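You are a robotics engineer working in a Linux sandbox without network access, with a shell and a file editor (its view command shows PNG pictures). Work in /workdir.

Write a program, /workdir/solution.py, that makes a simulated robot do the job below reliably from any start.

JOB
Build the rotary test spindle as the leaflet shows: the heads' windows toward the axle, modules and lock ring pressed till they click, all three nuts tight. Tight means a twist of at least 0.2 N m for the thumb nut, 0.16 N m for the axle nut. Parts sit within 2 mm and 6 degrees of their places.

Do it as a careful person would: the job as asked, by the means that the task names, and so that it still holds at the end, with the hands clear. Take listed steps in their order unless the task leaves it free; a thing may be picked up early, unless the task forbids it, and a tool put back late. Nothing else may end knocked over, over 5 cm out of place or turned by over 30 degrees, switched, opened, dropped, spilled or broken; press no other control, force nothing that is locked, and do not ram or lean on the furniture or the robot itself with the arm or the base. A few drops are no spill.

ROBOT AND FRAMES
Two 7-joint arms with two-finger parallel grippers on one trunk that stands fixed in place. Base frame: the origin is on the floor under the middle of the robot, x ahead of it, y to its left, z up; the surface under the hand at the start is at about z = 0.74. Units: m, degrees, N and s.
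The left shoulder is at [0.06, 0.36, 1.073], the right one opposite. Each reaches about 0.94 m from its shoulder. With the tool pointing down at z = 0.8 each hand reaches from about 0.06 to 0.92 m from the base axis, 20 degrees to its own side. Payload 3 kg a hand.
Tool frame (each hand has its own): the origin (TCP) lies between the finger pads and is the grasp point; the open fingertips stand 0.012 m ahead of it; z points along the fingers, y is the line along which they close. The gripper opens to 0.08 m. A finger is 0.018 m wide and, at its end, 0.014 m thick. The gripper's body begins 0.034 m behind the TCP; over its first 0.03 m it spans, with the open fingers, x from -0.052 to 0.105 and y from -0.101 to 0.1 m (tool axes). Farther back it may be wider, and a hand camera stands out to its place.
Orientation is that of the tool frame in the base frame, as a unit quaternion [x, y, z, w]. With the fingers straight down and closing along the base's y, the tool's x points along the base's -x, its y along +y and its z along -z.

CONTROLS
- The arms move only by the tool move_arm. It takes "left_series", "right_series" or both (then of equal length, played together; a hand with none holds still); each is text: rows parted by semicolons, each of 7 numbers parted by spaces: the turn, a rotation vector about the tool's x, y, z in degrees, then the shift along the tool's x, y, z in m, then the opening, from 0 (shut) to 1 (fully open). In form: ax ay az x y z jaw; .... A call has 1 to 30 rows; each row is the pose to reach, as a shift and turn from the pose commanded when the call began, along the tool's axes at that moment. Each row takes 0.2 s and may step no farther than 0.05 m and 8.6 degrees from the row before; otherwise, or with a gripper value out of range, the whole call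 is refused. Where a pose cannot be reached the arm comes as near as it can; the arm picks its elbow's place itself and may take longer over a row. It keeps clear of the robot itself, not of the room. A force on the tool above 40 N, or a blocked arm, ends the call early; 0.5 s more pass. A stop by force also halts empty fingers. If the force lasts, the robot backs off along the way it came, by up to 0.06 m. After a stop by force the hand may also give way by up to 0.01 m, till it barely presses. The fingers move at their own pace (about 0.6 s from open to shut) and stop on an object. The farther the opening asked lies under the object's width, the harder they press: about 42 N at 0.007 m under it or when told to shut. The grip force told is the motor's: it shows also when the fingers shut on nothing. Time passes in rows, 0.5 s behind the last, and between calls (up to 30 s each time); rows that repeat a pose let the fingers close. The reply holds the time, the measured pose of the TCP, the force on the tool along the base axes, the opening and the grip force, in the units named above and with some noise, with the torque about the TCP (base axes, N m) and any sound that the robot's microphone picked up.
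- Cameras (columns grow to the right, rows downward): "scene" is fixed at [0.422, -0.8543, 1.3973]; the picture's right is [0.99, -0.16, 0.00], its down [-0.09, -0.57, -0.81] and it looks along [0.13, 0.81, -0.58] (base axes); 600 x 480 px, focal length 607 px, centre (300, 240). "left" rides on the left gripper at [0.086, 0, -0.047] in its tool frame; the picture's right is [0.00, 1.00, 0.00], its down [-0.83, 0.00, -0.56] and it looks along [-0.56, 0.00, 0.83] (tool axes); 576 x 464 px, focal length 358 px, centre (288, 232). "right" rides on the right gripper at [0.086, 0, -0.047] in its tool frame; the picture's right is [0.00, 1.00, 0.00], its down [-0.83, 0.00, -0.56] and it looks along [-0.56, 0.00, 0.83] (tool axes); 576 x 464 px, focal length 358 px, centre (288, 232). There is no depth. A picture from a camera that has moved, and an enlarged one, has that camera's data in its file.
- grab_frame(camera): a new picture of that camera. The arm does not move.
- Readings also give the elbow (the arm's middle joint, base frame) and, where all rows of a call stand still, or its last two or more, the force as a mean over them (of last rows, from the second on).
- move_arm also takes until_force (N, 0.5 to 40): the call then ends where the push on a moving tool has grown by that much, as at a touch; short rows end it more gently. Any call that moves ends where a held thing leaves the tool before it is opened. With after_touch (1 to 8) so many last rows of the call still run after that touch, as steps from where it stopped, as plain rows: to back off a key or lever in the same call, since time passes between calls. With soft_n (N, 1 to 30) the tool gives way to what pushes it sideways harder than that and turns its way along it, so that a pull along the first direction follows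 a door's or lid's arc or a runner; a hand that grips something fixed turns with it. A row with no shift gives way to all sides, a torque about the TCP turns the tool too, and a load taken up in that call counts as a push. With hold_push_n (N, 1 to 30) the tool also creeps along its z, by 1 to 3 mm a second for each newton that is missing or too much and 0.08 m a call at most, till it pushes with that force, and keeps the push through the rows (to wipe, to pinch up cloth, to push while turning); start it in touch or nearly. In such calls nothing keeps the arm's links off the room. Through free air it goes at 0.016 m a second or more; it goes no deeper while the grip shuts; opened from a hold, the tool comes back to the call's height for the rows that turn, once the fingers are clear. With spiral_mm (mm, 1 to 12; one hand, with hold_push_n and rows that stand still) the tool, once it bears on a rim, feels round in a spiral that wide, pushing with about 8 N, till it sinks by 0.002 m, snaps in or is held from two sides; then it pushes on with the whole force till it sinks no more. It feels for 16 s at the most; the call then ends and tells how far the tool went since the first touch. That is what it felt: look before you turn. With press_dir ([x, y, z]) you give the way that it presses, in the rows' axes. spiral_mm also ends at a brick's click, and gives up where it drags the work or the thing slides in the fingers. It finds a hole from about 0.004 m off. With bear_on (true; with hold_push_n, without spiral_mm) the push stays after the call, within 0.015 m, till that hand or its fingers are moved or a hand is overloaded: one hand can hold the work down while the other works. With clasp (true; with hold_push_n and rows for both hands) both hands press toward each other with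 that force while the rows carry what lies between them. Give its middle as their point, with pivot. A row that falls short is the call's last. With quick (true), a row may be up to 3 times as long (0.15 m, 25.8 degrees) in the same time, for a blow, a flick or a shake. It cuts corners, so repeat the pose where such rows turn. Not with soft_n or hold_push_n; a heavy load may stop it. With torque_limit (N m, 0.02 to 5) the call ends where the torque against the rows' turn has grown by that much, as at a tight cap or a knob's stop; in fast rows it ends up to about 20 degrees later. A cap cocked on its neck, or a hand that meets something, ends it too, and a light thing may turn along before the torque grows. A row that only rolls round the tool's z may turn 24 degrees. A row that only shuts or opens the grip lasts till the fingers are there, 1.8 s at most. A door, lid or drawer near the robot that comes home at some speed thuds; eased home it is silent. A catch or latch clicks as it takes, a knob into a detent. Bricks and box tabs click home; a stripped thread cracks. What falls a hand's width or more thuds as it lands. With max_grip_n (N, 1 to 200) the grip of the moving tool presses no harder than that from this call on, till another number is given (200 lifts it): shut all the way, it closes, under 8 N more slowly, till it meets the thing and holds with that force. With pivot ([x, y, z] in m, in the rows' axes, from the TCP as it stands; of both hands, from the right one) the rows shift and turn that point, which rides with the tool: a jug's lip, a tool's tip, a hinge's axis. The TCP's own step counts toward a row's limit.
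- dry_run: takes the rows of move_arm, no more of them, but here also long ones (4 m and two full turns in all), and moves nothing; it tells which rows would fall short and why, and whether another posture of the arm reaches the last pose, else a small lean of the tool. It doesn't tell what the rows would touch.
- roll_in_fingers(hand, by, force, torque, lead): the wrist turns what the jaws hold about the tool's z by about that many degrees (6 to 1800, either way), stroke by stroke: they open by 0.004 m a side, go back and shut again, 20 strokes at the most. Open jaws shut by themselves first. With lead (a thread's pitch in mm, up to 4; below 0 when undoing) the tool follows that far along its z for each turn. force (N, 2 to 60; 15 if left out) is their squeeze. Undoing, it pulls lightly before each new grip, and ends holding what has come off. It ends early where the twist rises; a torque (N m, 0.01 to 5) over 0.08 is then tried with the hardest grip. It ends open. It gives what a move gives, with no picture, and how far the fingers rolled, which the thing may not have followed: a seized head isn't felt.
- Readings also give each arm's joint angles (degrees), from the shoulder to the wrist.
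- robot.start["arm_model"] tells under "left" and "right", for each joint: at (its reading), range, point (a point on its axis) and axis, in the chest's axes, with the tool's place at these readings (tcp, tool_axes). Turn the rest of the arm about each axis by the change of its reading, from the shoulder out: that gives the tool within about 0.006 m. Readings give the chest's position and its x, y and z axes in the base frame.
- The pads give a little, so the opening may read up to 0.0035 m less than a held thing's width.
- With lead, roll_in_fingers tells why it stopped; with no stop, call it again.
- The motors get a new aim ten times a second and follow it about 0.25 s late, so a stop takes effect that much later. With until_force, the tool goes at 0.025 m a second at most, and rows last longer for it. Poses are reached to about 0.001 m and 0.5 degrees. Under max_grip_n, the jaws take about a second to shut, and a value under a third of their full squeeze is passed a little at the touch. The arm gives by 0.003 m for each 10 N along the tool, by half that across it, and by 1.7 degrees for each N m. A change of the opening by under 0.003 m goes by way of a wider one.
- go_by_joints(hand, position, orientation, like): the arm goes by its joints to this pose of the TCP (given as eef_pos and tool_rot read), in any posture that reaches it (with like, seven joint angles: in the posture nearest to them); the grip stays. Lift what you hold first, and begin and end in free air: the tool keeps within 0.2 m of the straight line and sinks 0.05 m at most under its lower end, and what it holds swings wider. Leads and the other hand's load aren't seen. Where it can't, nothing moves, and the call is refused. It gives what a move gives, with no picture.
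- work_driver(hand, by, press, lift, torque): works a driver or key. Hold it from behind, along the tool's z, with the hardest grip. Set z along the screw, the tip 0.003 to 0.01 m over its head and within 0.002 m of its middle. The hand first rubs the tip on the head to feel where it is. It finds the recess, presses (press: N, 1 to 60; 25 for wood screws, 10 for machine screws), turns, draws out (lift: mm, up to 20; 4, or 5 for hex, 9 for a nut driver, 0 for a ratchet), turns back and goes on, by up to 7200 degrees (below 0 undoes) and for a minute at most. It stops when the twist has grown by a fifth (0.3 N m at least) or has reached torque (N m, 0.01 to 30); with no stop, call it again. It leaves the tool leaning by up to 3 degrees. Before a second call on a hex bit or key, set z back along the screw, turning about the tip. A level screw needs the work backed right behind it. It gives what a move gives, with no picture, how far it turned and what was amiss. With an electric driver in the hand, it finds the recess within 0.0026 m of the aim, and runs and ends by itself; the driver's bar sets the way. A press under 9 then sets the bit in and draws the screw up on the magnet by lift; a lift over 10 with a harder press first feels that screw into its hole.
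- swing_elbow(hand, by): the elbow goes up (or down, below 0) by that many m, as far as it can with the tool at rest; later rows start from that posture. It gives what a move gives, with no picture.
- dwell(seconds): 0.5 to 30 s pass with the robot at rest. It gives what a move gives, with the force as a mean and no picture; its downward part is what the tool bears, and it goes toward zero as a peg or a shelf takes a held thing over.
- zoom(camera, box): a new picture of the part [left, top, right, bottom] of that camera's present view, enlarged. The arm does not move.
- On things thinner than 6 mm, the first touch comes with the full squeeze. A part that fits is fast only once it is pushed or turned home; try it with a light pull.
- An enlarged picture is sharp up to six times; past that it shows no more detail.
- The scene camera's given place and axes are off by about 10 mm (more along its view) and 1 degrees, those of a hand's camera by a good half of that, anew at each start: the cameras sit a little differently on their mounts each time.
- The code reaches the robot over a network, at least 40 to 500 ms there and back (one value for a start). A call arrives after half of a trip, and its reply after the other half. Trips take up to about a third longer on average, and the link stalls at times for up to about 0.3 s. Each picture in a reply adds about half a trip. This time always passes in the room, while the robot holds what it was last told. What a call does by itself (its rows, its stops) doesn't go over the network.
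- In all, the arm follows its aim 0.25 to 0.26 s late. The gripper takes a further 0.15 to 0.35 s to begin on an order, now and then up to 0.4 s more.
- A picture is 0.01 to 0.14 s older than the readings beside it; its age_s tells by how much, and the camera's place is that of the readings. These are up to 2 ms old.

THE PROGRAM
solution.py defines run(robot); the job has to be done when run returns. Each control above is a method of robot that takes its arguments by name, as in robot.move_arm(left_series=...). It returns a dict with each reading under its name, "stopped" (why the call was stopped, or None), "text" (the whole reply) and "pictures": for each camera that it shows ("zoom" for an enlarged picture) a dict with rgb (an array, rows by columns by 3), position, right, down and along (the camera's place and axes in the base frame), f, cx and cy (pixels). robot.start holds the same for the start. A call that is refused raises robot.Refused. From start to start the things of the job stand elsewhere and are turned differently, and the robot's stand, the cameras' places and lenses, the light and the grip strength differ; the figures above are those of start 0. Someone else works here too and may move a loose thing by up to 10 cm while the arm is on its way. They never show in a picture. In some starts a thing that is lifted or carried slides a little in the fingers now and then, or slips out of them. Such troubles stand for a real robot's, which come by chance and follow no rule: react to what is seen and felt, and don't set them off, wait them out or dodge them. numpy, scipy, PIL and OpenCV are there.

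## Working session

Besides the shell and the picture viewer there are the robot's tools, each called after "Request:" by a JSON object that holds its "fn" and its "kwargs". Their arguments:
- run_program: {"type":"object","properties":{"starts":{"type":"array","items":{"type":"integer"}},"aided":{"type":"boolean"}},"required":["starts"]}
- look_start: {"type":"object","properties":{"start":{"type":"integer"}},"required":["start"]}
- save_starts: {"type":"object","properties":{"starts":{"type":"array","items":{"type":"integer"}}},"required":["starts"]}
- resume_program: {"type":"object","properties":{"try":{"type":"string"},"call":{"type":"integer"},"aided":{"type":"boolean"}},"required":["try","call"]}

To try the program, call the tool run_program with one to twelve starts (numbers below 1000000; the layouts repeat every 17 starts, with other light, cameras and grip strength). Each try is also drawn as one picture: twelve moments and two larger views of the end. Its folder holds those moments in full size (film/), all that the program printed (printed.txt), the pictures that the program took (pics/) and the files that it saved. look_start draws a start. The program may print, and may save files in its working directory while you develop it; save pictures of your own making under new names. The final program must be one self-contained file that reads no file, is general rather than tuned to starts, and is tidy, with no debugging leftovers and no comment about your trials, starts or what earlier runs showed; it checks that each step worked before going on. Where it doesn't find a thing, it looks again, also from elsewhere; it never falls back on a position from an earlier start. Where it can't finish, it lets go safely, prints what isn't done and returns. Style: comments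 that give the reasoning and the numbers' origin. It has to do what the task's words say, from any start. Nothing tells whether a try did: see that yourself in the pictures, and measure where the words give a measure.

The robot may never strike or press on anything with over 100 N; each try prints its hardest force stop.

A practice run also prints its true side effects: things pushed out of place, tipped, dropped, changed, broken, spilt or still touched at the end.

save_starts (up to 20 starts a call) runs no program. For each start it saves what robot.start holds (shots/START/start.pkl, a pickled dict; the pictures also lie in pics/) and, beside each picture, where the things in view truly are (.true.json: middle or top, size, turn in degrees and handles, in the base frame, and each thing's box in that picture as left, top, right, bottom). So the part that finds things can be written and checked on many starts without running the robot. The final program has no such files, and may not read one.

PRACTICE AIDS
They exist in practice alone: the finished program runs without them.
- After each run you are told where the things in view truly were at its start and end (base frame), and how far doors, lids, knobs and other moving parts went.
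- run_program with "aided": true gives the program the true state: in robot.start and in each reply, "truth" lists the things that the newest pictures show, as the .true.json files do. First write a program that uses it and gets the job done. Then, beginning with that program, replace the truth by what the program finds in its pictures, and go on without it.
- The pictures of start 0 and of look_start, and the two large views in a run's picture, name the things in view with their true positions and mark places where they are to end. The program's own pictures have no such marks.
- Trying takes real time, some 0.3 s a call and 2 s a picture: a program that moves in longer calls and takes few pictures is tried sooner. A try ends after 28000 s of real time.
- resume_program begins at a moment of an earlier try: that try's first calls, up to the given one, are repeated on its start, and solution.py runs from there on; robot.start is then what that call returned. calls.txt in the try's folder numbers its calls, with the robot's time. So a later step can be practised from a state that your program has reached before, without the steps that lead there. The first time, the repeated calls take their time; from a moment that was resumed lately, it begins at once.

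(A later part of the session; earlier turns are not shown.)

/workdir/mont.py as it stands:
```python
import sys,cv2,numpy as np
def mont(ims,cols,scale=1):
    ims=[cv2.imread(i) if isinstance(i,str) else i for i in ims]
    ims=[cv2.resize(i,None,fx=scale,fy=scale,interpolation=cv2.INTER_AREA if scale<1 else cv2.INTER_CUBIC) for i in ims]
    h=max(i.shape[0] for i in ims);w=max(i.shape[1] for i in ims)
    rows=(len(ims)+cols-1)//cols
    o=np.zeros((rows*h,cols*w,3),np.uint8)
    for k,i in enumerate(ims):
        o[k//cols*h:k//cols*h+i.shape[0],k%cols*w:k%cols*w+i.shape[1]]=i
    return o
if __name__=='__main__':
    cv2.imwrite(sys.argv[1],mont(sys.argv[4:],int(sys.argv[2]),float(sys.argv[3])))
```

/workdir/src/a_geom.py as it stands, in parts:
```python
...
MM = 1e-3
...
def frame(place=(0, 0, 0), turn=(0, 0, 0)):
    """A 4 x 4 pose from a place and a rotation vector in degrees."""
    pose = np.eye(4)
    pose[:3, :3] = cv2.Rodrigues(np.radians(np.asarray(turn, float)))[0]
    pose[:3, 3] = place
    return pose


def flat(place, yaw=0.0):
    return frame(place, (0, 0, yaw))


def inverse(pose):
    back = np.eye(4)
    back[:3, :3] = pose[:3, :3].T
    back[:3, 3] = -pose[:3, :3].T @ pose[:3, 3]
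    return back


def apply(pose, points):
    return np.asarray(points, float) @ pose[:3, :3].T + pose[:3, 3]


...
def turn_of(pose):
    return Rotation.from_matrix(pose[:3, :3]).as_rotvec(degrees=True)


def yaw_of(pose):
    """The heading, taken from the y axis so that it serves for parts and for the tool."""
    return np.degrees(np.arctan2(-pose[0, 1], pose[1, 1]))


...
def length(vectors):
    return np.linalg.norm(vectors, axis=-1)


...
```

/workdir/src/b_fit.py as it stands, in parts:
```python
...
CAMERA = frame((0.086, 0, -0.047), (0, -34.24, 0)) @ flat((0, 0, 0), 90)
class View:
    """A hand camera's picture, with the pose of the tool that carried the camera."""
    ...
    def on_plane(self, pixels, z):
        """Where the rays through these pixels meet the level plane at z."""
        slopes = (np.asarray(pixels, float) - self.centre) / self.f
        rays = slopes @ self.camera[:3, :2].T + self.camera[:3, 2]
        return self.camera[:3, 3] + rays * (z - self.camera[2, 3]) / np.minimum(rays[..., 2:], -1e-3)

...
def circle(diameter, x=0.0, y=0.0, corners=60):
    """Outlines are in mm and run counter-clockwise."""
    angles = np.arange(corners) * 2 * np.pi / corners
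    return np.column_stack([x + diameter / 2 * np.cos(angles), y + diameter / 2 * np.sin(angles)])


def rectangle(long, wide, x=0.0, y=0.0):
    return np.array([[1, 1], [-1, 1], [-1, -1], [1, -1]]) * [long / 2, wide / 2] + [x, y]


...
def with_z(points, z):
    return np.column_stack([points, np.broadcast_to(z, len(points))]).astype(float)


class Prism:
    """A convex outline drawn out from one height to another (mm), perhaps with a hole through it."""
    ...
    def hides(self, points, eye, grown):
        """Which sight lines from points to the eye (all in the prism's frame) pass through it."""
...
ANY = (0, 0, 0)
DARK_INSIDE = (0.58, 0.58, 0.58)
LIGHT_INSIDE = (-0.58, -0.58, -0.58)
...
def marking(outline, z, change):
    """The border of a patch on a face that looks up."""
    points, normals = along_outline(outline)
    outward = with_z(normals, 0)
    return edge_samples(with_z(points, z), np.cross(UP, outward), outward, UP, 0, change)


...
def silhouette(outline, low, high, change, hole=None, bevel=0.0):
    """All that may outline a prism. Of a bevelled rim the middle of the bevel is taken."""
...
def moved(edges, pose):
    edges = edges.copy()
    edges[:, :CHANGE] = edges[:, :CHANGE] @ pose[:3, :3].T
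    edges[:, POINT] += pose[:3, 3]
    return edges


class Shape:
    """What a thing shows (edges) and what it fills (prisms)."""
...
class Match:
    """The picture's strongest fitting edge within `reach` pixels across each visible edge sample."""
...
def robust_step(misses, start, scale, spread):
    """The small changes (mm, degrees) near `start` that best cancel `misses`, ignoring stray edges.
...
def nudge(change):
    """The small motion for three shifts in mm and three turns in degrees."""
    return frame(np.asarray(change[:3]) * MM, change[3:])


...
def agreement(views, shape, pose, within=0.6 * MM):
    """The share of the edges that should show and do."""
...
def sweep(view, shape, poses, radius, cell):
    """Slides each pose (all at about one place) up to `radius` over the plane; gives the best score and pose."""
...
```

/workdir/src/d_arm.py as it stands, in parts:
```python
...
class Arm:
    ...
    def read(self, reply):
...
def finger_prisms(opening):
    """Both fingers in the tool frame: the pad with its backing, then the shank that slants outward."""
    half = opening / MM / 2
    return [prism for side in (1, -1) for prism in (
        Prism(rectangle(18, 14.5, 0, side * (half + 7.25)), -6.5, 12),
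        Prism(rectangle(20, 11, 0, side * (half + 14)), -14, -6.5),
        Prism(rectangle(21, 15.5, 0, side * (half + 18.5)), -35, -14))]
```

View /workdir/v/a.jpg

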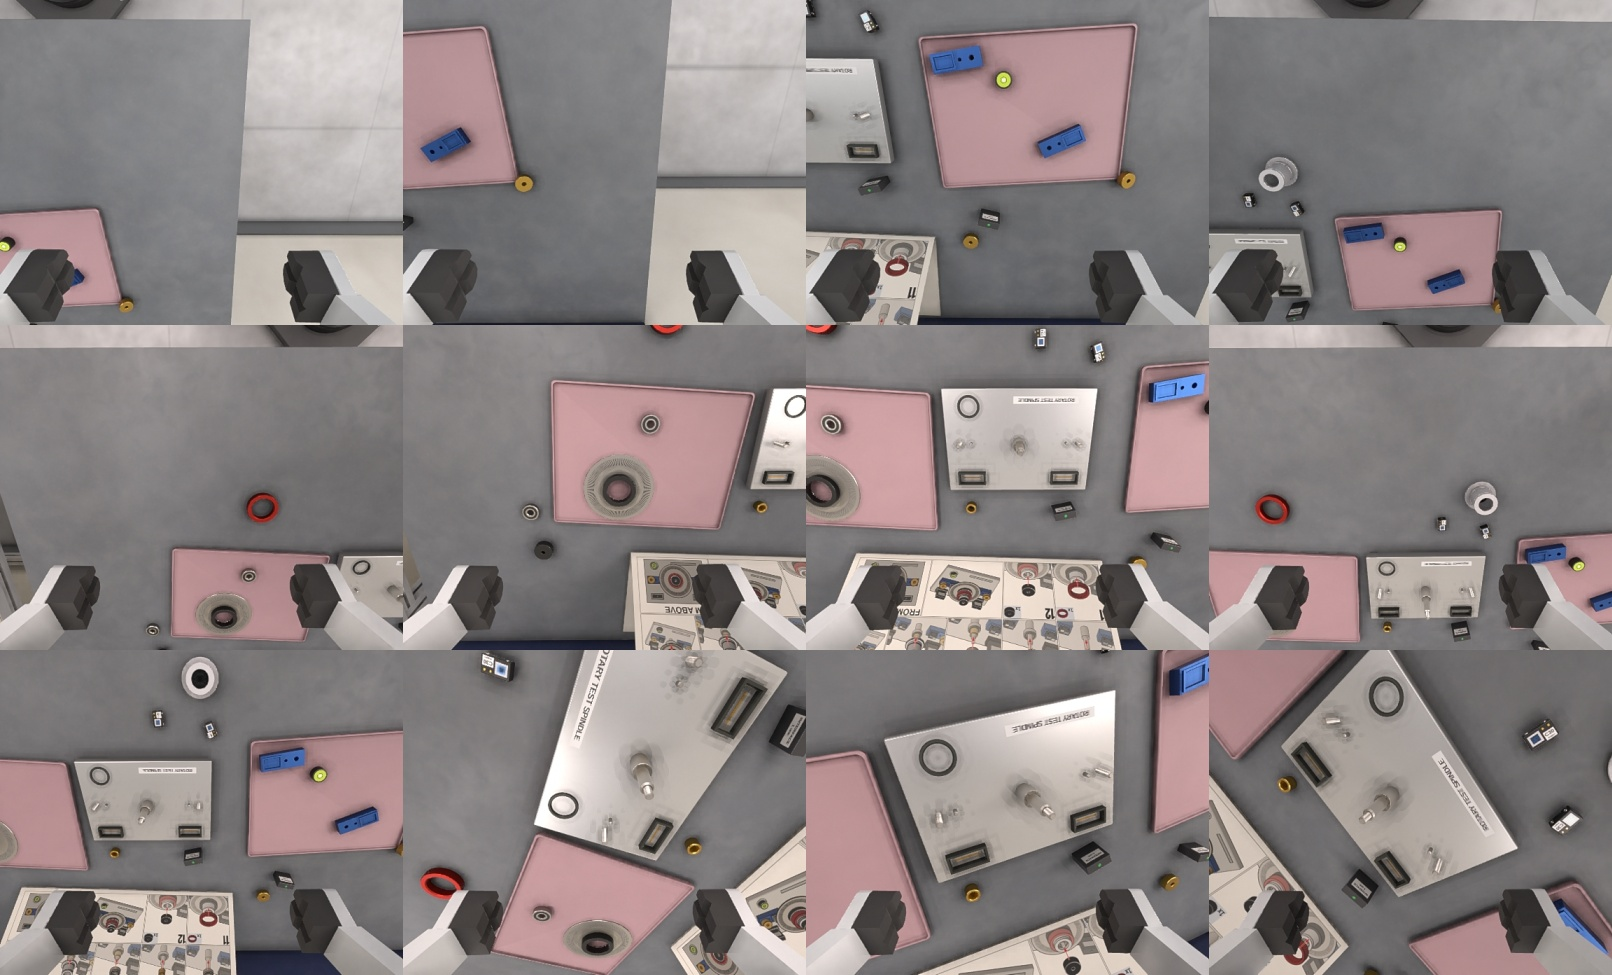

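```bash
cd /workdir; cat > src/c_parts.py <<'E'


# ------------------------------------------------------------------------- the kit
# All sizes are in mm, measured on the parts in enlarged pictures. A part's frame has its origin in
# the middle of its foot. The plate's lies at the axle's foot, with x toward the sockets.

BLUE_INSIDE = (0.7, 0, -0.7)
BRASS_INSIDE = (-0.5, -0.3, 0.8)
RED_INSIDE = (-0.8, 0.4, 0.4)
GREEN_INSIDE = (0.5, -0.8, 0.3)
PINK_INSIDE = (-1.0, 1.0, 0)


def body(outline, low, high, change, hole=None, bevel=0.0):
    return silhouette(outline, low, high, change, hole, bevel), Prism(outline, low, high, hole)


def shape_of(bodies, markings=(), unseen=()):
    """`unseen` are prisms whose outline is too faint to be used, such as those that mirror the bench."""
    return Shape([edges for edges, _ in bodies] + list(markings), [prism for _, prism in bodies] + list(unseen))


PLATE_THICK, TRAY_FLOOR = 16 * MM, 4 * MM
STUD, DOWEL, POCKET = 80, 65, 43        # from the axle, to either side
SOCKET, LEVEL_RING = (50, 66), (-48, -66)
STUD_TOP, AXLE_TOP = 21.5, 60

PLATE = shape_of(
    [body(circle(28.8, *LEVEL_RING, 40), 0, 2, DARK_INSIDE, circle(22.8, *LEVEL_RING, 40))]
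    + [body(rectangle(18.7, 38.7, SOCKET[0], side * SOCKET[1]), 0, 6.9, DARK_INSIDE) for side in (1, -1)],
    [marking(rectangle(139.2, 199.2), -0.2, LIGHT_INSIDE)] * 2,
    [Prism(circle(16), 0, 21.5), Prism(circle(10), 21.5, 49), Prism(circle(6), 49, AXLE_TOP)]
    + [Prism(circle(6, 0, side * STUD), 0, STUD_TOP) for side in (1, -1)]
    + [Prism(circle(4, 0, side * DOWEL), 0, 8.5) for side in (1, -1)])
PLATE_SLAB = Prism(rectangle(140, 200), -16, 0)

TRAY = Shape([marking(rectangle(210, 270), 6, PINK_INSIDE)],
             [Prism(rectangle(4, 270, side * 103, 0), 0, 8) for side in (1, -1)]
             + [Prism(rectangle(210, 4, 0, side * 133), 0, 8) for side in (1, -1)])
TRAY_OUTLINE = shape_of([body(rectangle(210, 270), 0, 8, PINK_INSIDE, bevel=1)])
TRAY_SLAB = Prism(rectangle(210, 270), 0, 4)

# The leaflet leans back on a wedge; its frame lies in the middle of its foot, x toward its back.
LEAFLET = Shape([moved(marking(rectangle(330, 424, 165), 0, LIGHT_INSIDE), frame((0, 0, 4 * MM), (0, -62, 0)))], [])
LEAFLET_STAND = Prism(np.array([[-3, 0], [195, 0], [195, 310], [160, 310]]), -213, 213)
STAND_ON_LEAFLET = frame(turn=(90, 0, 0))


class Kind:
    """A kind of part: how it looks and where it is held.

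    colour: the kind of patch by which it is first noticed; period: after how many degrees it looks
    the same, 0 if round; width: across the grip; tips: the fingertips' height over its foot.
    """

    def __init__(self, name, count, colour, period, width, tips, shape):
        self.name, self.count, self.colour, self.period, self.shape = name, count, colour, period, shape
        self.width, self.tips = width * MM, tips * MM
        self.height = max(prism.high for prism in shape.prisms)
        self.corners = np.concatenate([with_z(prism.outline, z) for prism in shape.prisms
                                       for z in (prism.low, prism.high)])
        self.radius = length(self.corners[:, :2]).max()


# The bracket's and the head's x point away from the axle: pocket and window are at negative x.
BRACKET = Kind("head bracket", 2, "blue", 360, 24, 2, shape_of(
    [body(rectangle(63.2, 24.1), 0, 11.5, BLUE_INSIDE, bevel=0.3),
     body(rectangle(28.4, 20, -17.4), 11.5, 14.4, BLUE_INSIDE)],
    [marking(circle(6.7, 19.5, 0, 20), 11.5, DARK_INSIDE), marking(circle(4.6, 4.5, 0, 14), 11.5, DARK_INSIDE)]))
HEAD = Kind("read head", 2, "dark", 360, 12.4, 4, shape_of(
    [body(rectangle(20.5, 12.4), 0, 10, DARK_INSIDE, bevel=0.4)],
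    [marking(rectangle(8.9, 8.3, -3.95), 10.1, LIGHT_INSIDE), marking(rectangle(5.9, 5.6, -3.95), 10.1, DARK_INSIDE),
     marking(rectangle(7.6, 6.3, 5.55, -2.5), 10.1, LIGHT_INSIDE)]))
MODULE = Kind("interface module", 2, "dark", 180, 12, 15, shape_of(
    [body(rectangle(32, 12), 0, 32, DARK_INSIDE, bevel=0.5)],
    [marking(circle(3.9, corners=24), 32.2, GREEN_INSIDE)]
    + [moved(marking(rectangle(24, 11.2, 0, 20.8), 6.1, LIGHT_INSIDE), flat((0, 0, 0), yaw) @ frame(turn=(90, 0, 0)))
       for yaw in (0, 180)]))
THUMB_NUT = Kind("thumb nut", 2, "yellow", 0, 25, 5, shape_of(
    [body(circle(25.4), 3.6, 13.6, BRASS_INSIDE, bevel=0.6)],
    [marking(circle(6.4, corners=16), 13.3, DARK_INSIDE)], [Prism(circle(14), 0, 3.6)]))
LEVEL = Kind("bubble level", 1, "yellow", 0, 22, 3.5, shape_of(
    [body(circle(22.1), 0, 12, DARK_INSIDE, bevel=0.6)],
    [marking(circle(17.6), 12, LIGHT_INSIDE), marking(circle(17.6, corners=30), 12, BRASS_INSIDE)]))
BEARING = Kind("ball bearing", 2, "light", 0, 26, 1.2, shape_of(
    [], [marking(circle(22.1), 8, DARK_INSIDE), marking(circle(14.8), 8, LIGHT_INSIDE),
         marking(circle(25.9, corners=30), 7.6, LIGHT_INSIDE)], [Prism(circle(26), 0, 8)]))
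SPACER = Kind("bearing spacer", 1, "yellow", 0, 16, 2.5, shape_of(
    [body(circle(16), 0, 12, BRASS_INSIDE, bevel=0.5)], [marking(circle(11, corners=16), 11.7, DARK_INSIDE)]))
HUB = Kind("spindle hub", 1, "light", 0, 34.5, 17, shape_of(
    [body(circle(48), 0, 3.2, LIGHT_INSIDE, bevel=0.4), body(circle(34.6), 3.2, 34, ANY, bevel=0.4)],
    [marking(circle(20.9), 34, DARK_INSIDE), marking(circle(34.2), 33.9, LIGHT_INSIDE)]))
DISC = Kind("code disc", 1, "dark", 0, 50, 3, shape_of(
    [body(circle(50.2), 1.3, 11.4, DARK_INSIDE, circle(36.5), 0.5)],
    [marking(circle(108), 1.2, ANY)], [Prism(circle(108), 0, 1.5, circle(36.5))]))
LOCK_RING = Kind("lock ring", 1, "red", 0, 48, 2, shape_of(
    [body(circle(48.2), 0, 11.1, RED_INSIDE, circle(35), 0.8)]))
AXLE_NUT = Kind("axle nut", 1, "dark", 0, 30, 8, shape_of(
    [body(circle(30.1), 6.5, 18.5, DARK_INSIDE, bevel=0.6)],
    [marking(circle(6.6, corners=20), 18.1, DARK_INSIDE)], [Prism(circle(16), 0, 6.5)]))
KINDS = (DISC, HUB, LOCK_RING, BRACKET, LEVEL, BEARING, THUMB_NUT, SPACER, MODULE, AXLE_NUT, HEAD)
E
cat > src/e_see.py <<'E'


# ------------------------------------------------------------------------- finding things

def colour_patches(view):
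    """Masks of the colours by which parts are first noticed; the bounds leave room for a colour cast."""
    red, green, blue = np.moveaxis(view.smooth + 4, -1, 0)
    grey = view.smooth.mean(axis=2)
    small = cv2.resize(grey, None, fx=0.25, fy=0.25, interpolation=cv2.INTER_AREA).astype(np.uint8)
    around = cv2.resize(cv2.medianBlur(small, 31), tuple(view.size)).astype(float)
    return {"blue": blue > 1.45 * red + 8,
            "red": red > 1.9 * green + 10,
            "yellow": (green > 1.25 * blue + 6) & (red > 1.25 * blue + 6),
            "dark": grey < 0.7 * around,
            "light": (green > 1.2 * around) | (grey < 0.5 * around)}


def patch_places(view, mask, z, kind):
    """Where on the plane at z the mask has patches that could belong to a part of this kind."""
    closed = cv2.morphologyEx(mask.astype(np.uint8), cv2.MORPH_CLOSE, np.ones((5, 5), np.uint8))
    closed = cv2.morphologyEx(closed, cv2.MORPH_OPEN, np.ones((4, 4), np.uint8))
    _, _, stats, middles = cv2.connectedComponentsWithStats(closed)
    places = view.on_plane(middles[1:], z)
    areas = stats[1:, cv2.CC_STAT_AREA] * (apply(inverse(view.camera), places)[:, 2] / view.f) ** 2
    shares = areas / (np.pi * min(kind.shape.radius, 0.025) ** 2)
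    places = places[(shares > 0.06) & (shares < 6)]
    for prism, pose in view.hiding:
        places = places[~prism.hides(apply(inverse(pose), places), apply(inverse(pose), view.camera[:3, 3]), 0)]
    return places


def search_all_over(view, shape, z, yaws, cell=4 * MM):
    """The best score and pose of a large flat thing anywhere in the nearer part of a picture."""
    middle = view.on_plane(view.size * (0.5, 0.4), z)
    return sweep(view, shape, [flat(middle, yaw) for yaw in yaws], 0.34, cell)


def calibrate(views, plate):
    """The camera's mount on the tool and the plate's pose, from views of the plate from several sides."""
    change = np.zeros(12)
    spread = [8] * 3 + [1] * 3 + [20] * 3 + [0.2, 0.2, 5]
    for reach in (24, 16, 10, 6, 4, 2, 2):
        matches = [Match(view, PLATE, plate @ nudge(change[6:]), reach) for view in views]

        def misses(trial):
            return np.concatenate([match.misses(plate @ nudge(trial[6:]), match.view.tool @ CAMERA @ nudge(trial[:6]))
                                   for match in matches])

        change = robust_step(misses, change, reach / 3, spread)
        for view in views:
            view.camera = view.tool @ CAMERA @ nudge(change[:6])
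    plate = plate @ nudge(change[6:])
    return CAMERA @ nudge(change[:6]), flat(plate[:3, 3], yaw_of(plate))
E
sed -i 's/\[a-b\]/[a-e]/' dev/ba.py
cat > dev/t10.py <<'E'
exec(open('/workdir/dev/ba.py').read())
out={}
for f in sorted(glob.glob('runs/008*/D.pkl')):
    D,P0=pickle.load(open(f,'rb'));s=int(f.split('start')[1].split('/')[0]);M={}
    for side in('left','right'):
        V=[View(d,CAMERA) for d in D if d['side']==side and d['tag']=='cal']
        for v in V: v.hiding=[(p,v.tool) for p in finger_prisms(0.08)]
        m,P=calibrate(V,P0);M[side]=m
        b=np.median([View(d,CAMERA).tool[:3,3]-d['p'] for d in D if d['side']==side],0)
        print(s,side,(m[:3,3]-CAMERA[:3,3])*1e3,turn_of(inverse(CAMERA)@m),P[:3,3]*1e3,round(yaw_of(P),2),'bias',b*1e3,np.round([agreement([v],PLATE,P) for v in V],2))
    out[s]=(M,P)
pickle.dump(out,open('dev/cal8.pkl','wb'))
E
python3 dev/t10.py
```

```text
0 left [4.246 0.991 5.625] [-0.034 -0.056 -0.051] [659.065 -19.109 754.963] 0.35 bias [-0.872  0.639  0.078] [1.   1.   0.99 0.99]
0 right [-7.295  3.569  3.739] [0.074 0.185 0.641] [660.594 -19.598 755.387] -0.55 bias [ 0.67   0.717 -0.219] [1.   0.99 1.   0.99]
1 left [ 4.881  2.526 -1.06 ] [-0.264 -0.856  0.013] [609.96   29.408 755.276] -0.63 bias [ 0.205 -0.848 -0.106] [1. 1. 1. 1.]
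1 right [0.574 4.286 5.097] [-0.441  0.052  0.228] [609.749  30.485 755.262] -0.39 bias [-0.222  0.065 -0.055] [0.99 1.   1.   1.  ]
11 left [-3.548 -1.968  0.614] [-0.619  0.129  0.115] [ 610.098 -118.825  755.424] 0.38 bias [0.035 0.933 0.029] [0.9  1.   1.   0.94]
11 right [1.352 0.565 4.147] [ 0.236 -0.866  1.499] [ 611.176 -120.274  754.638] -1.46 bias [ 0.887  0.148 -0.117] [0.97 0.79 0.85 1.  ]
12 left [-2.656  1.686 -5.599] [-0.363 -0.283  0.063] [ 660.755 -119.278  755.095] -0.13 bias [ 0.787  0.414 -0.053] [1. 1. 1. 1.]
12 right [ 5.19  -1.585  2.252] [ 0.218 -0.443 -0.219] [ 660.153 -119.984  755.448] 0.16 bias [ 0.434 -0.547 -0.236] [1.   1.   1.   0.99]
13 left [-4.052  7.283  2.029] [ 0.65   0.546 -0.831] [ 661.564 -119.098  755.357] 0.68 bias [ 1.484  0.251 -0.28 ] [1.   1.   0.99 1.  ]
13 right [ 1.454  2.483 -5.428] [0.069 0.227 0.283] [ 660.187 -120.582  755.308] 0.04 bias [ 0.297 -0.581 -0.412] [1. 1. 1. 1.]
14 left [ 0.772 -0.14  -3.381] [-0.351 -0.01   0.377] [611.347 -69.943 755.631] -0.24 bias [ 1.467  0.197 -0.137] [0.98 1.   1.   1.  ]
14 right [ 3.979 -0.061 -1.948] [-0.026  0.243 -0.236] [610.562 -70.797 755.26 ] -0.06 bias [ 0.44  -0.752 -0.08 ] [1. 1. 1. 1.]
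2 left [9.095 2.813 0.536] [ 0.162  0.007 -0.301] [659.998 -21.236 755.319] 0.58 bias [ 0.194 -1.373 -0.301] [0.98 1.   1.   0.99]
2 right [-0.392 -2.43   7.063] [ 0.024 -0.311 -0.459] [659.084 -20.15  755.225] 0.02 bias [-0.428  0.021 -0.348] [1.   0.98 0.99 1.  ]
3 left [ 2.656  7.739 -1.634] [-0.312  0.145  0.107] [659.655  31.52  754.488] 0.15 bias [-0.494  0.715  0.012] [0.97 1.   1.   0.99]
3 right [  1.717  -0.845 -10.122] [0.061 0.318 0.116] [660.337  31.446 755.85 ] 0.62 bias [ 0.406  0.621 -0.159] [0.99 0.99 1.   1.  ]
4 left [-0.335  1.322  4.59 ] [-0.31   0.487 -0.281] [ 658.906 -120.495  755.573] -0.54 bias [-1.036 -0.993 -0.128] [1.   1.   1.   0.99]
4 right [-4.936 -4.762  7.685] [-0.47   0.272  0.446] [ 659.98  -119.279  755.388] -0.17 bias [-0.142  0.467 -0.259] [1. 1. 1. 1.]
5 left [ 0.591 -1.637  4.785] [-0.745  0.286 -0.502] [611.039  30.325 755.421] 0.35 bias [ 1.354 -0.207 -0.124] [1. 1. 1. 1.]
5 right [ 1.225 -1.941 -0.448] [-0.244 -0.378  0.184] [609.682  29.716 755.26 ] -0.02 bias [ 0.156 -0.5   -0.311] [0.98 1.   1.   0.98]
6 left [-5.54  -1.043  0.632] [ 0.004  0.785 -1.3  ] [ 611.448 -169.294  754.522] 1.18 bias [0.861 0.295 0.126] [1.   0.82 1.   0.98]
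6 right [-7.172  3.5    4.631] [ 0.194  0.225 -0.43 ] [ 610.271 -170.258  754.479] 0.18 bias [ 0.376 -0.551 -0.017] [1.   0.98 1.   1.  ]
7 left [-2.891 -2.753 -6.083] [ 0.365  0.108 -0.277] [611.499 -19.229 754.283] 0.82 bias [ 1.254  0.442 -0.126] [0.95 1.   0.99 0.97]
7 right [ 4.691  4.711 -2.67 ] [ 0.259 -0.003 -0.092] [610.476 -20.333 753.965] 0.19 bias [ 0.672 -0.618 -0.13 ] [0.99 0.99 1.   0.98]
```

```bash
cd /workdir && ls && ls src dev runs && cat src/a_geom.py src/b_fit.py
```

```text
dev
mont.py
pics
runs
shots
solution.py
src
start0
v
dev:
ba.py
cal8.pkl
collect.py
lib0.py
t1.py
t10.py
t2.py
t3.py
t4.py
t5.py
t6.py
t7.py
t8.py
t9.py
wrap.py

runs:
002_start1
003_start1
004_start1
004_start18
004_start35
005_start1
006_start1
007_start1
008_start0
008_start1
008_start11
008_start12
008_start13
008_start14
008_start2
008_start3
008_start4
008_start5
008_start6
008_start7

src:
a_geom.py
b_fit.py
c_parts.py
d_arm.py
e_see.py
import itertools

import cv2
import numpy as np
from scipy.spatial.transform import Rotation

MM = 1e-3
UP = np.array([0.0, 0.0, 1.0])


# ------------------------------------------------------------------------- frames

def frame(place=(0, 0, 0), turn=(0, 0, 0)):
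    """A 4 x 4 pose from a place and a rotation vector in degrees."""
    pose = np.eye(4)
    pose[:3, :3] = cv2.Rodrigues(np.radians(np.asarray(turn, float)))[0]
    pose[:3, 3] = place
    return pose


def flat(place, yaw=0.0):
    return frame(place, (0, 0, yaw))


def inverse(pose):
    back = np.eye(4)
    back[:3, :3] = pose[:3, :3].T
    back[:3, 3] = -pose[:3, :3].T @ pose[:3, 3]
    return back


def apply(pose, points):
    return np.asarray(points, float) @ pose[:3, :3].T + pose[:3, 3]


def shifted(pose, by):
    return frame(by) @ pose


def at_height(pose, z):
    return shifted(pose, UP * (z - pose[2, 3]))


def turn_of(pose):
    return Rotation.from_matrix(pose[:3, :3]).as_rotvec(degrees=True)


def yaw_of(pose):
    """The heading, taken from the y axis so that it serves for parts and for the tool."""
    return np.degrees(np.arctan2(-pose[0, 1], pose[1, 1]))


def tilt_of(pose):
    return np.degrees(np.arccos(np.clip(pose[2, 2], -1, 1)))


def wrap(angle, period=360.0):
    return (angle + period / 2) % period - period / 2


def length(vectors):
    return np.linalg.norm(vectors, axis=-1)


def unit(vectors):
    return vectors / np.maximum(length(vectors), 1e-12)[..., None]


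def pointing_down(place, yaw=0.0, lean=0.0):
    """A tool pose. Yaw 0 has the camera on the robot's side; a lean swings the fingers away from it."""
    return flat(place, yaw) @ frame(turn=(0, 180 - lean, 0))


# ------------------------------------------------------------------------- pictures

# The hand camera in the tool frame as the data sheet gives it; the true mount is measured in each run.
CAMERA = frame((0.086, 0, -0.047), (0, -34.24, 0)) @ flat((0, 0, 0), 90)


class View:
    """A hand camera's picture, with the pose of the tool that carried the camera."""

    def __init__(self, picture, mount):
        self.rgb = np.asarray(picture["rgb"], np.float32)
        self.smooth = cv2.GaussianBlur(self.rgb, (0, 0), 0.7)
        self.f = float(picture["f"])
        # The given centre counts from the picture's corner, array indices from a pixel's middle.
        self.centre = np.array([picture["cx"], picture["cy"]]) - 0.5
        self.size = np.array(self.rgb.shape[1::-1])
        told = frame(picture["position"])
        axes = np.column_stack([picture["right"], picture["down"], picture["along"]])
        told[:3, :3] = Rotation.from_matrix(axes).as_matrix()
        self.tool = told @ inverse(CAMERA)
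        self.camera = self.tool @ mount
        self.hiding = []

    def pixels(self, seen):
        """Pixels of points in the camera's own frame."""
        return seen[..., :2] / np.maximum(seen[..., 2:], 1e-3) * self.f + self.centre

    def project(self, points):
        return self.pixels(apply(inverse(self.camera), points))

    def on_plane(self, pixels, z):
        """Where the rays through these pixels meet the level plane at z."""
        slopes = (np.asarray(pixels, float) - self.centre) / self.f
        rays = slopes @ self.camera[:3, :2].T + self.camera[:3, 2]
        return self.camera[:3, 3] + rays * (z - self.camera[2, 3]) / np.minimum(rays[..., 2:], -1e-3)

    def shows(self, pixels, border=2.0):
        return np.all((pixels > border) & (pixels < self.size - 1 - border), axis=-1)

    def colours(self, pixels):
        """Colours at a grid (rows by columns by 2) of pixel places."""
        return cv2.remap(self.smooth, pixels.astype(np.float32), None, cv2.INTER_LINEAR,
                         borderMode=cv2.BORDER_REPLICATE)


# ------------------------------------------------------------------------- shapes

def circle(diameter, x=0.0, y=0.0, corners=60):
    """Outlines are in mm and run counter-clockwise."""
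    angles = np.arange(corners) * 2 * np.pi / corners
    return np.column_stack([x + diameter / 2 * np.cos(angles), y + diameter / 2 * np.sin(angles)])


def rectangle(long, wide, x=0.0, y=0.0):
    return np.array([[1, 1], [-1, 1], [-1, -1], [1, -1]]) * [long / 2, wide / 2] + [x, y]


def side_normals(outline):
    sides = unit(np.roll(outline, -1, axis=0) - outline)
    return np.column_stack([sides[:, 1], -sides[:, 0]])


def widened(outline, by):
    after = side_normals(outline)
    before = np.roll(after, 1, axis=0)
    return outline + by * (before + after) / (1 + np.sum(before * after, axis=1))[:, None]


def along_outline(outline):
    """Sample points and outward normals: a circle's own corners, or 14 on each straight side."""
    normals = side_normals(outline)
    if len(outline) > 8:
        return outline, unit(normals + np.roll(normals, 1, axis=0))
    shares = np.linspace(0.1, 0.9, 14)[None, :, None]
    points = outline[:, None] + shares * (np.roll(outline, -1, axis=0) - outline)[:, None]
    return points.reshape(-1, 2), np.repeat(normals, shares.size, axis=0)


def with_z(points, z):
    return np.column_stack([points, np.broadcast_to(z, len(points))]).astype(float)


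class Prism:
    """A convex outline drawn out from one height to another (mm), perhaps with a hole through it."""

    def __init__(self, outline, low, high, hole=None):
        self.outline = outline[::max(1, len(outline) // 20)] * MM
        self.low, self.high = low * MM, high * MM
        self.sides = self.half_planes(self.outline)
        self.hole = None if hole is None else self.half_planes(hole * MM)

    @staticmethod
    def half_planes(outline):
        normals = side_normals(outline)
        return normals, np.sum(normals * outline, axis=1)

    def hides(self, points, eye, grown):
        """Which sight lines from points to the eye (all in the prism's frame) pass through it."""
        normals, offsets = self.sides
        normals = np.vstack([with_z(normals, 0), UP, -UP])
        offsets = np.r_[offsets, self.high, -self.low] + grown
        rays = eye - points
        rate = rays @ normals.T
        rate[np.abs(rate) < 1e-12] = 1e-12
        crossing = (offsets - points @ normals.T) / rate
        enter = np.maximum(np.where(rate < 0, crossing, 0).max(axis=1), 0)
        leave = np.minimum(np.where(rate > 0, crossing, 1).min(axis=1), 1)
        hidden = enter < leave
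        if self.hole is not None:
            normals, offsets = self.hole
            ends = [(points + share[:, None] * rays)[:, :2] @ normals.T < offsets - grown
                    for share in (enter, leave)]
            hidden &= ~np.all(ends, axis=(0, 2))
        return hidden

    def distance(self, points):
        """How far points are outside the farthest face; negative inside."""
        normals, offsets = self.sides
        beside = (points[:, :2] @ normals.T - offsets).max(axis=1)
        return np.maximum(beside, np.maximum(points[:, 2] - self.high, self.low - points[:, 2]))


# How the colour changes on crossing an edge outward, as weights on red, green and blue.
ANY = (0, 0, 0)
DARK_INSIDE = (0.58, 0.58, 0.58)
LIGHT_INSIDE = (-0.58, -0.58, -0.58)

# An edge sample is a row of six vectors. Its second face is zero where the edge shows whenever
# the first face does; otherwise it is used only as an outline, with just one face toward the eye.
POINT, TANGENT, OUTWARD, FACE, SECOND_FACE, CHANGE = range(6)


def edge_samples(points, tangent, outward, face, second_face, change):
    columns = (points * MM, tangent, outward, face, second_face, change)
    return np.stack([np.broadcast_to(column, points.shape) for column in columns], axis=1).astype(float)


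def marking(outline, z, change):
    """The border of a patch on a face that looks up."""
    points, normals = along_outline(outline)
    outward = with_z(normals, 0)
    return edge_samples(with_z(points, z), np.cross(UP, outward), outward, UP, 0, change)


def rim(outline, z, change, face=UP, hole=False):
    """Where a level face meets an upright wall, used where it stands against the background."""
    points, normals = along_outline(outline)
    wall = with_z(-normals if hole else normals, 0)
    return edge_samples(with_z(points, z), np.cross(UP, wall), wall + face, face, wall, change)


def uprights(outline, low, high, change, count=6):
    """The upright lines of a wall, of which those at its left and right end show."""
    after = np.repeat(with_z(side_normals(outline), 0), count, axis=0)
    before = np.roll(after, count, axis=0)
    heights = np.tile(low + (high - low) * np.linspace(0.15, 0.85, count), len(outline))
    points = with_z(np.repeat(outline, count, axis=0), heights)
    return edge_samples(points, UP, before + after, before, after, change)


def silhouette(outline, low, high, change, hole=None, bevel=0.0):
    """All that may outline a prism. Of a bevelled rim the middle of the bevel is taken."""
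    edges = [uprights(outline, low, high, change)]
    for z, face in ((high - bevel / 2, UP), (low + bevel / 2, -UP)):
        edges.append(rim(widened(outline, -bevel / 2), z, change, face))
        if hole is not None:
            edges.append(rim(widened(hole, bevel / 2), z, change, face, hole=True))
    return np.concatenate(edges)


def moved(edges, pose):
    edges = edges.copy()
    edges[:, :CHANGE] = edges[:, :CHANGE] @ pose[:3, :3].T
    edges[:, POINT] += pose[:3, 3]
    return edges


class Shape:
    """What a thing shows (edges) and what it fills (prisms)."""

    def __init__(self, edges, prisms):
        self.edges = np.concatenate(edges)
        self.prisms = prisms
        points = self.edges[:, POINT]
        self.middle = (points.min(axis=0) + points.max(axis=0)) / 2
        self.radius = length(points - self.middle).max()

    def solids(self, pose):
        return [(prism, pose) for prism in self.prisms]

    def visible(self, view, pose, clipped=True):
        """The edge samples that face the camera, lie in the picture and are not hidden."""
        eye = view.camera[:3, 3]
        sight = apply(inverse(pose), eye) - self.edges[:, POINT]
        first, second = (np.sum(sight * self.edges[:, k], axis=1) > 0 for k in (FACE, SECOND_FACE))
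        edges = self.edges[first != second]
        if clipped:
            edges = edges[view.shows(view.project(apply(pose, edges[:, POINT])), 4)]
        # Own prisms are shrunk, since the edges lie on them; others are grown to keep off their edges.
        # An outline with more of the same thing behind it doesn't show either.
        own_eye = apply(inverse(pose), eye)
        for prism in self.prisms:
            beyond = edges[:, SECOND_FACE].any(axis=1)[:, None] * (edges[:, POINT] - own_eye)
            edges = edges[~prism.hides(edges[:, POINT] + beyond, own_eye, -0.6 * MM)]
        for prism, place in view.hiding:
            back = inverse(place)
            edges = edges[~prism.hides(apply(back @ pose, edges[:, POINT]), apply(back, eye), 0.8 * MM)]
        return edges


# ------------------------------------------------------------------------- fitting shapes to pictures

class Match:
    """The picture's strongest fitting edge within `reach` pixels across each visible edge sample."""

    STEP = 0.5      # pixels between colour samples
    WEAKEST = 3.0   # grey levels a pixel; the grain stays under this

    def __init__(self, view, shape, pose, reach):
        edges = shape.visible(view, pose)
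        self.view, self.expected = view, len(edges)
        self.points, self.normals, self.found = np.zeros((0, 3)), np.zeros((0, 2)), np.zeros((0, 2))
        if not len(edges):
            return
        at, ahead, outside = (view.project(apply(pose, edges[:, POINT] + step))
                              for step in (0, 0.1 * MM * edges[:, TANGENT], 0.1 * MM * edges[:, OUTWARD]))
        tangents = unit(ahead - at)
        normals = tangents[:, ::-1] * [1, -1]
        normals *= np.where(np.sum(normals * (outside - at), axis=1) < 0, -1, 1)[:, None]
        count = int(reach / self.STEP) + 2
        steps = np.arange(-count, count + 1) * self.STEP
        line = at[:, None] + steps[None, :, None] * normals[:, None]
        colours = sum(view.colours(line + aside * tangents[:, None]) for aside in (-1.2, 0, 1.2)) / 3
        slope = (colours[:, 2:] - colours[:, :-2]) / (2 * self.STEP)
        change = edges[:, None, CHANGE]
        strength = np.where(change.any(axis=2), np.sum(slope * change, axis=2), length(slope))
        left, middle, right = strength[:, :-2], strength[:, 1:-1], strength[:, 2:]
        steps = steps[2:-2]
        peaks = np.where((middle >= left) & (middle > right), middle, 0)
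        best = np.arange(len(at)), np.argmax(peaks * np.exp(-(steps / reach) ** 2), axis=1)
        bend = np.minimum(left[best] - 2 * middle[best] + right[best], -1e-6)
        offset = steps[best[1]] + self.STEP * 0.5 * (left[best] - right[best]) / bend
        kept = peaks[best] > self.WEAKEST
        self.points, self.normals = edges[kept, POINT], normals[kept]
        self.found = (at + offset[:, None] * normals)[kept]

    def misses(self, pose, camera=None):
        """Pixels between the found edges and the shape at this pose."""
        camera = self.view.camera if camera is None else camera
        pixels = self.view.pixels(apply(inverse(camera) @ pose, self.points))
        return np.sum((pixels - self.found) * self.normals, axis=1)


def robust_step(misses, start, scale, spread):
    """The small changes (mm, degrees) near `start` that best cancel `misses`, ignoring stray edges.

    `spread` is how large each change is expected to be; it steadies what the picture leaves open.
    """
    now = misses(start)
    slopes = np.column_stack([(misses(start + 0.01 * step) - now) / 0.01 for step in np.eye(len(start))])
    at_zero = now - slopes @ start
    stiffness = np.diag(np.broadcast_to(scale / np.asarray(spread, float), len(start)) ** 2)
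    change = start
    for width in (4 * scale, 2 * scale, scale, scale, scale):
        weighted = slopes.T / (1 + ((at_zero + slopes @ change) / width) ** 2) ** 2
        change = -np.linalg.solve(weighted @ slopes + stiffness, weighted @ at_zero)
    return change


def nudge(change):
    """The small motion for three shifts in mm and three turns in degrees."""
    return frame(np.asarray(change[:3]) * MM, change[3:])


# Expected changes of a thing that lies flat: it shifts and turns on its support, nothing else.
SLIDING = (20, 20, 1e-4, 1e-4, 1e-4, 20)


def agreement(views, shape, pose, within=0.6 * MM):
    """The share of the edges that should show and do."""
    hits = expected = 0
    for view in views:
        tolerance = max(1.0, within * view.f / length(pose[:3, 3] - view.camera[:3, 3]))
        match = Match(view, shape, pose, 2 * tolerance)
        hits += np.sum(np.abs(match.misses(pose)) < tolerance)
        expected += match.expected
    return hits / max(expected, 25)


def fit(views, shape, pose, reaches=(4, 3, 2), spread=SLIDING, axes=None):
    """The pose near the given one at which the shape lies on the pictures' edges.

    The changes are counted along and about `axes`, by default the base's, through the thing.
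    """
    axes = frame(pose[:3, 3]) if axes is None else axes
    fixed = inverse(axes) @ pose
    change = np.zeros(6)
    for reach in reaches:
        matches = [Match(view, shape, pose, reach) for view in views]

        def misses(trial):
            there = axes @ nudge(trial) @ fixed
            return np.concatenate([match.misses(there) for match in matches])

        change = robust_step(misses, change, reach / 3, spread)
        pose = axes @ nudge(change) @ fixed
    return pose


class TopView:
    """A picture laid flat on the level plane through `middle`: rows run along x, columns along y."""

    def __init__(self, view, middle, radius, cell):
        self.view, self.cell, self.z = view, cell, middle[2]
        count = int(np.ceil(radius / cell))
        self.corner = np.asarray(middle[:2]) - count * cell
        self.points = self.place(np.moveaxis(np.indices((2 * count + 1,) * 2), 0, -1))
        pixels = view.project(self.points)
        self.seen = view.shows(pixels)
        # Where a cell spans several pixels they are averaged first.
        span = cell * view.f / length(middle - view.camera[:3, 3])
        picture = cv2.GaussianBlur(view.rgb, (0, 0), max(0.4 * span, 0.3))
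        self.rgb = cv2.remap(picture, pixels.astype(np.float32), None, cv2.INTER_LINEAR,
                             borderMode=cv2.BORDER_REPLICATE)
        self.fields = {}

    def place(self, cells):
        level = self.corner + np.asarray(cells) * self.cell
        return np.concatenate([level, np.full(level.shape[:-1] + (1,), self.z)], axis=-1)

    def cells(self, points):
        """Where points off the plane appear on it."""
        return (self.view.on_plane(self.view.project(points), self.z)[:, :2] - self.corner) / self.cell

    def directions(self, change):
        """The way that this colour change runs, as complex numbers of size 1 at clear edges.

        For a change of either sign the angle is doubled, which makes opposite ways the same.
        """
        if change not in self.fields:
            shade = cv2.GaussianBlur(self.rgb @ np.float32(change if any(change) else DARK_INSIDE), (0, 0), 0.7)
            along_x, along_y = np.gradient(shade)
            field = (along_x + 1j * along_y) * self.seen
            field /= np.sqrt(np.abs(field) ** 2 + 6.0 ** 2)
            self.fields[change] = field if any(change) else field ** 2
        return self.fields[change]


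def sweep(view, shape, poses, radius, cell):
    """Slides each pose (all at about one place) up to `radius` over the plane; gives the best score and pose."""
    middle = apply(poses[0], shape.middle)
    top = TopView(view, middle, radius + 2 * shape.radius, cell)
    steps = int(radius / cell)
    best = (-1.0, poses[0])
    for pose in poses:
        edges = moved(shape.visible(view, pose, clipped=False), pose)
        edges = edges[::max(1, len(edges) // 70)]
        if not len(edges):
            continue
        at, ahead, outside = (top.cells(edges[:, POINT] + step) @ [1, 1j]
                              for step in (0, 0.1 * MM * edges[:, TANGENT], 0.1 * MM * edges[:, OUTWARD]))
        normals = 1j * np.exp(1j * np.angle(ahead - at))
        normals *= np.where((np.conj(normals) * (outside - at)).real < 0, -1, 1)
        firsts = np.rint(np.column_stack([at.real, at.imag])).astype(int) - steps
        firsts = np.clip(firsts, 0, len(top.rgb) - 2 * steps - 1)
        total = np.zeros((2 * steps + 1,) * 2, np.complex64)
        for (row, column), normal, change in zip(firsts, normals, map(tuple, edges[:, CHANGE])):
            weight = np.complex64(np.conj(normal if any(change) else normal ** 2))
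            total += weight * top.directions(change)[row:row + len(total), column:column + len(total)]
        peak = np.unravel_index(np.argmax(total.real), total.shape)
        score = total.real[peak] / max(len(edges), 25)
        if score > best[0]:
            best = (score, shifted(pose, np.r_[(np.array(peak) - steps) * cell, 0]))
    return best
```

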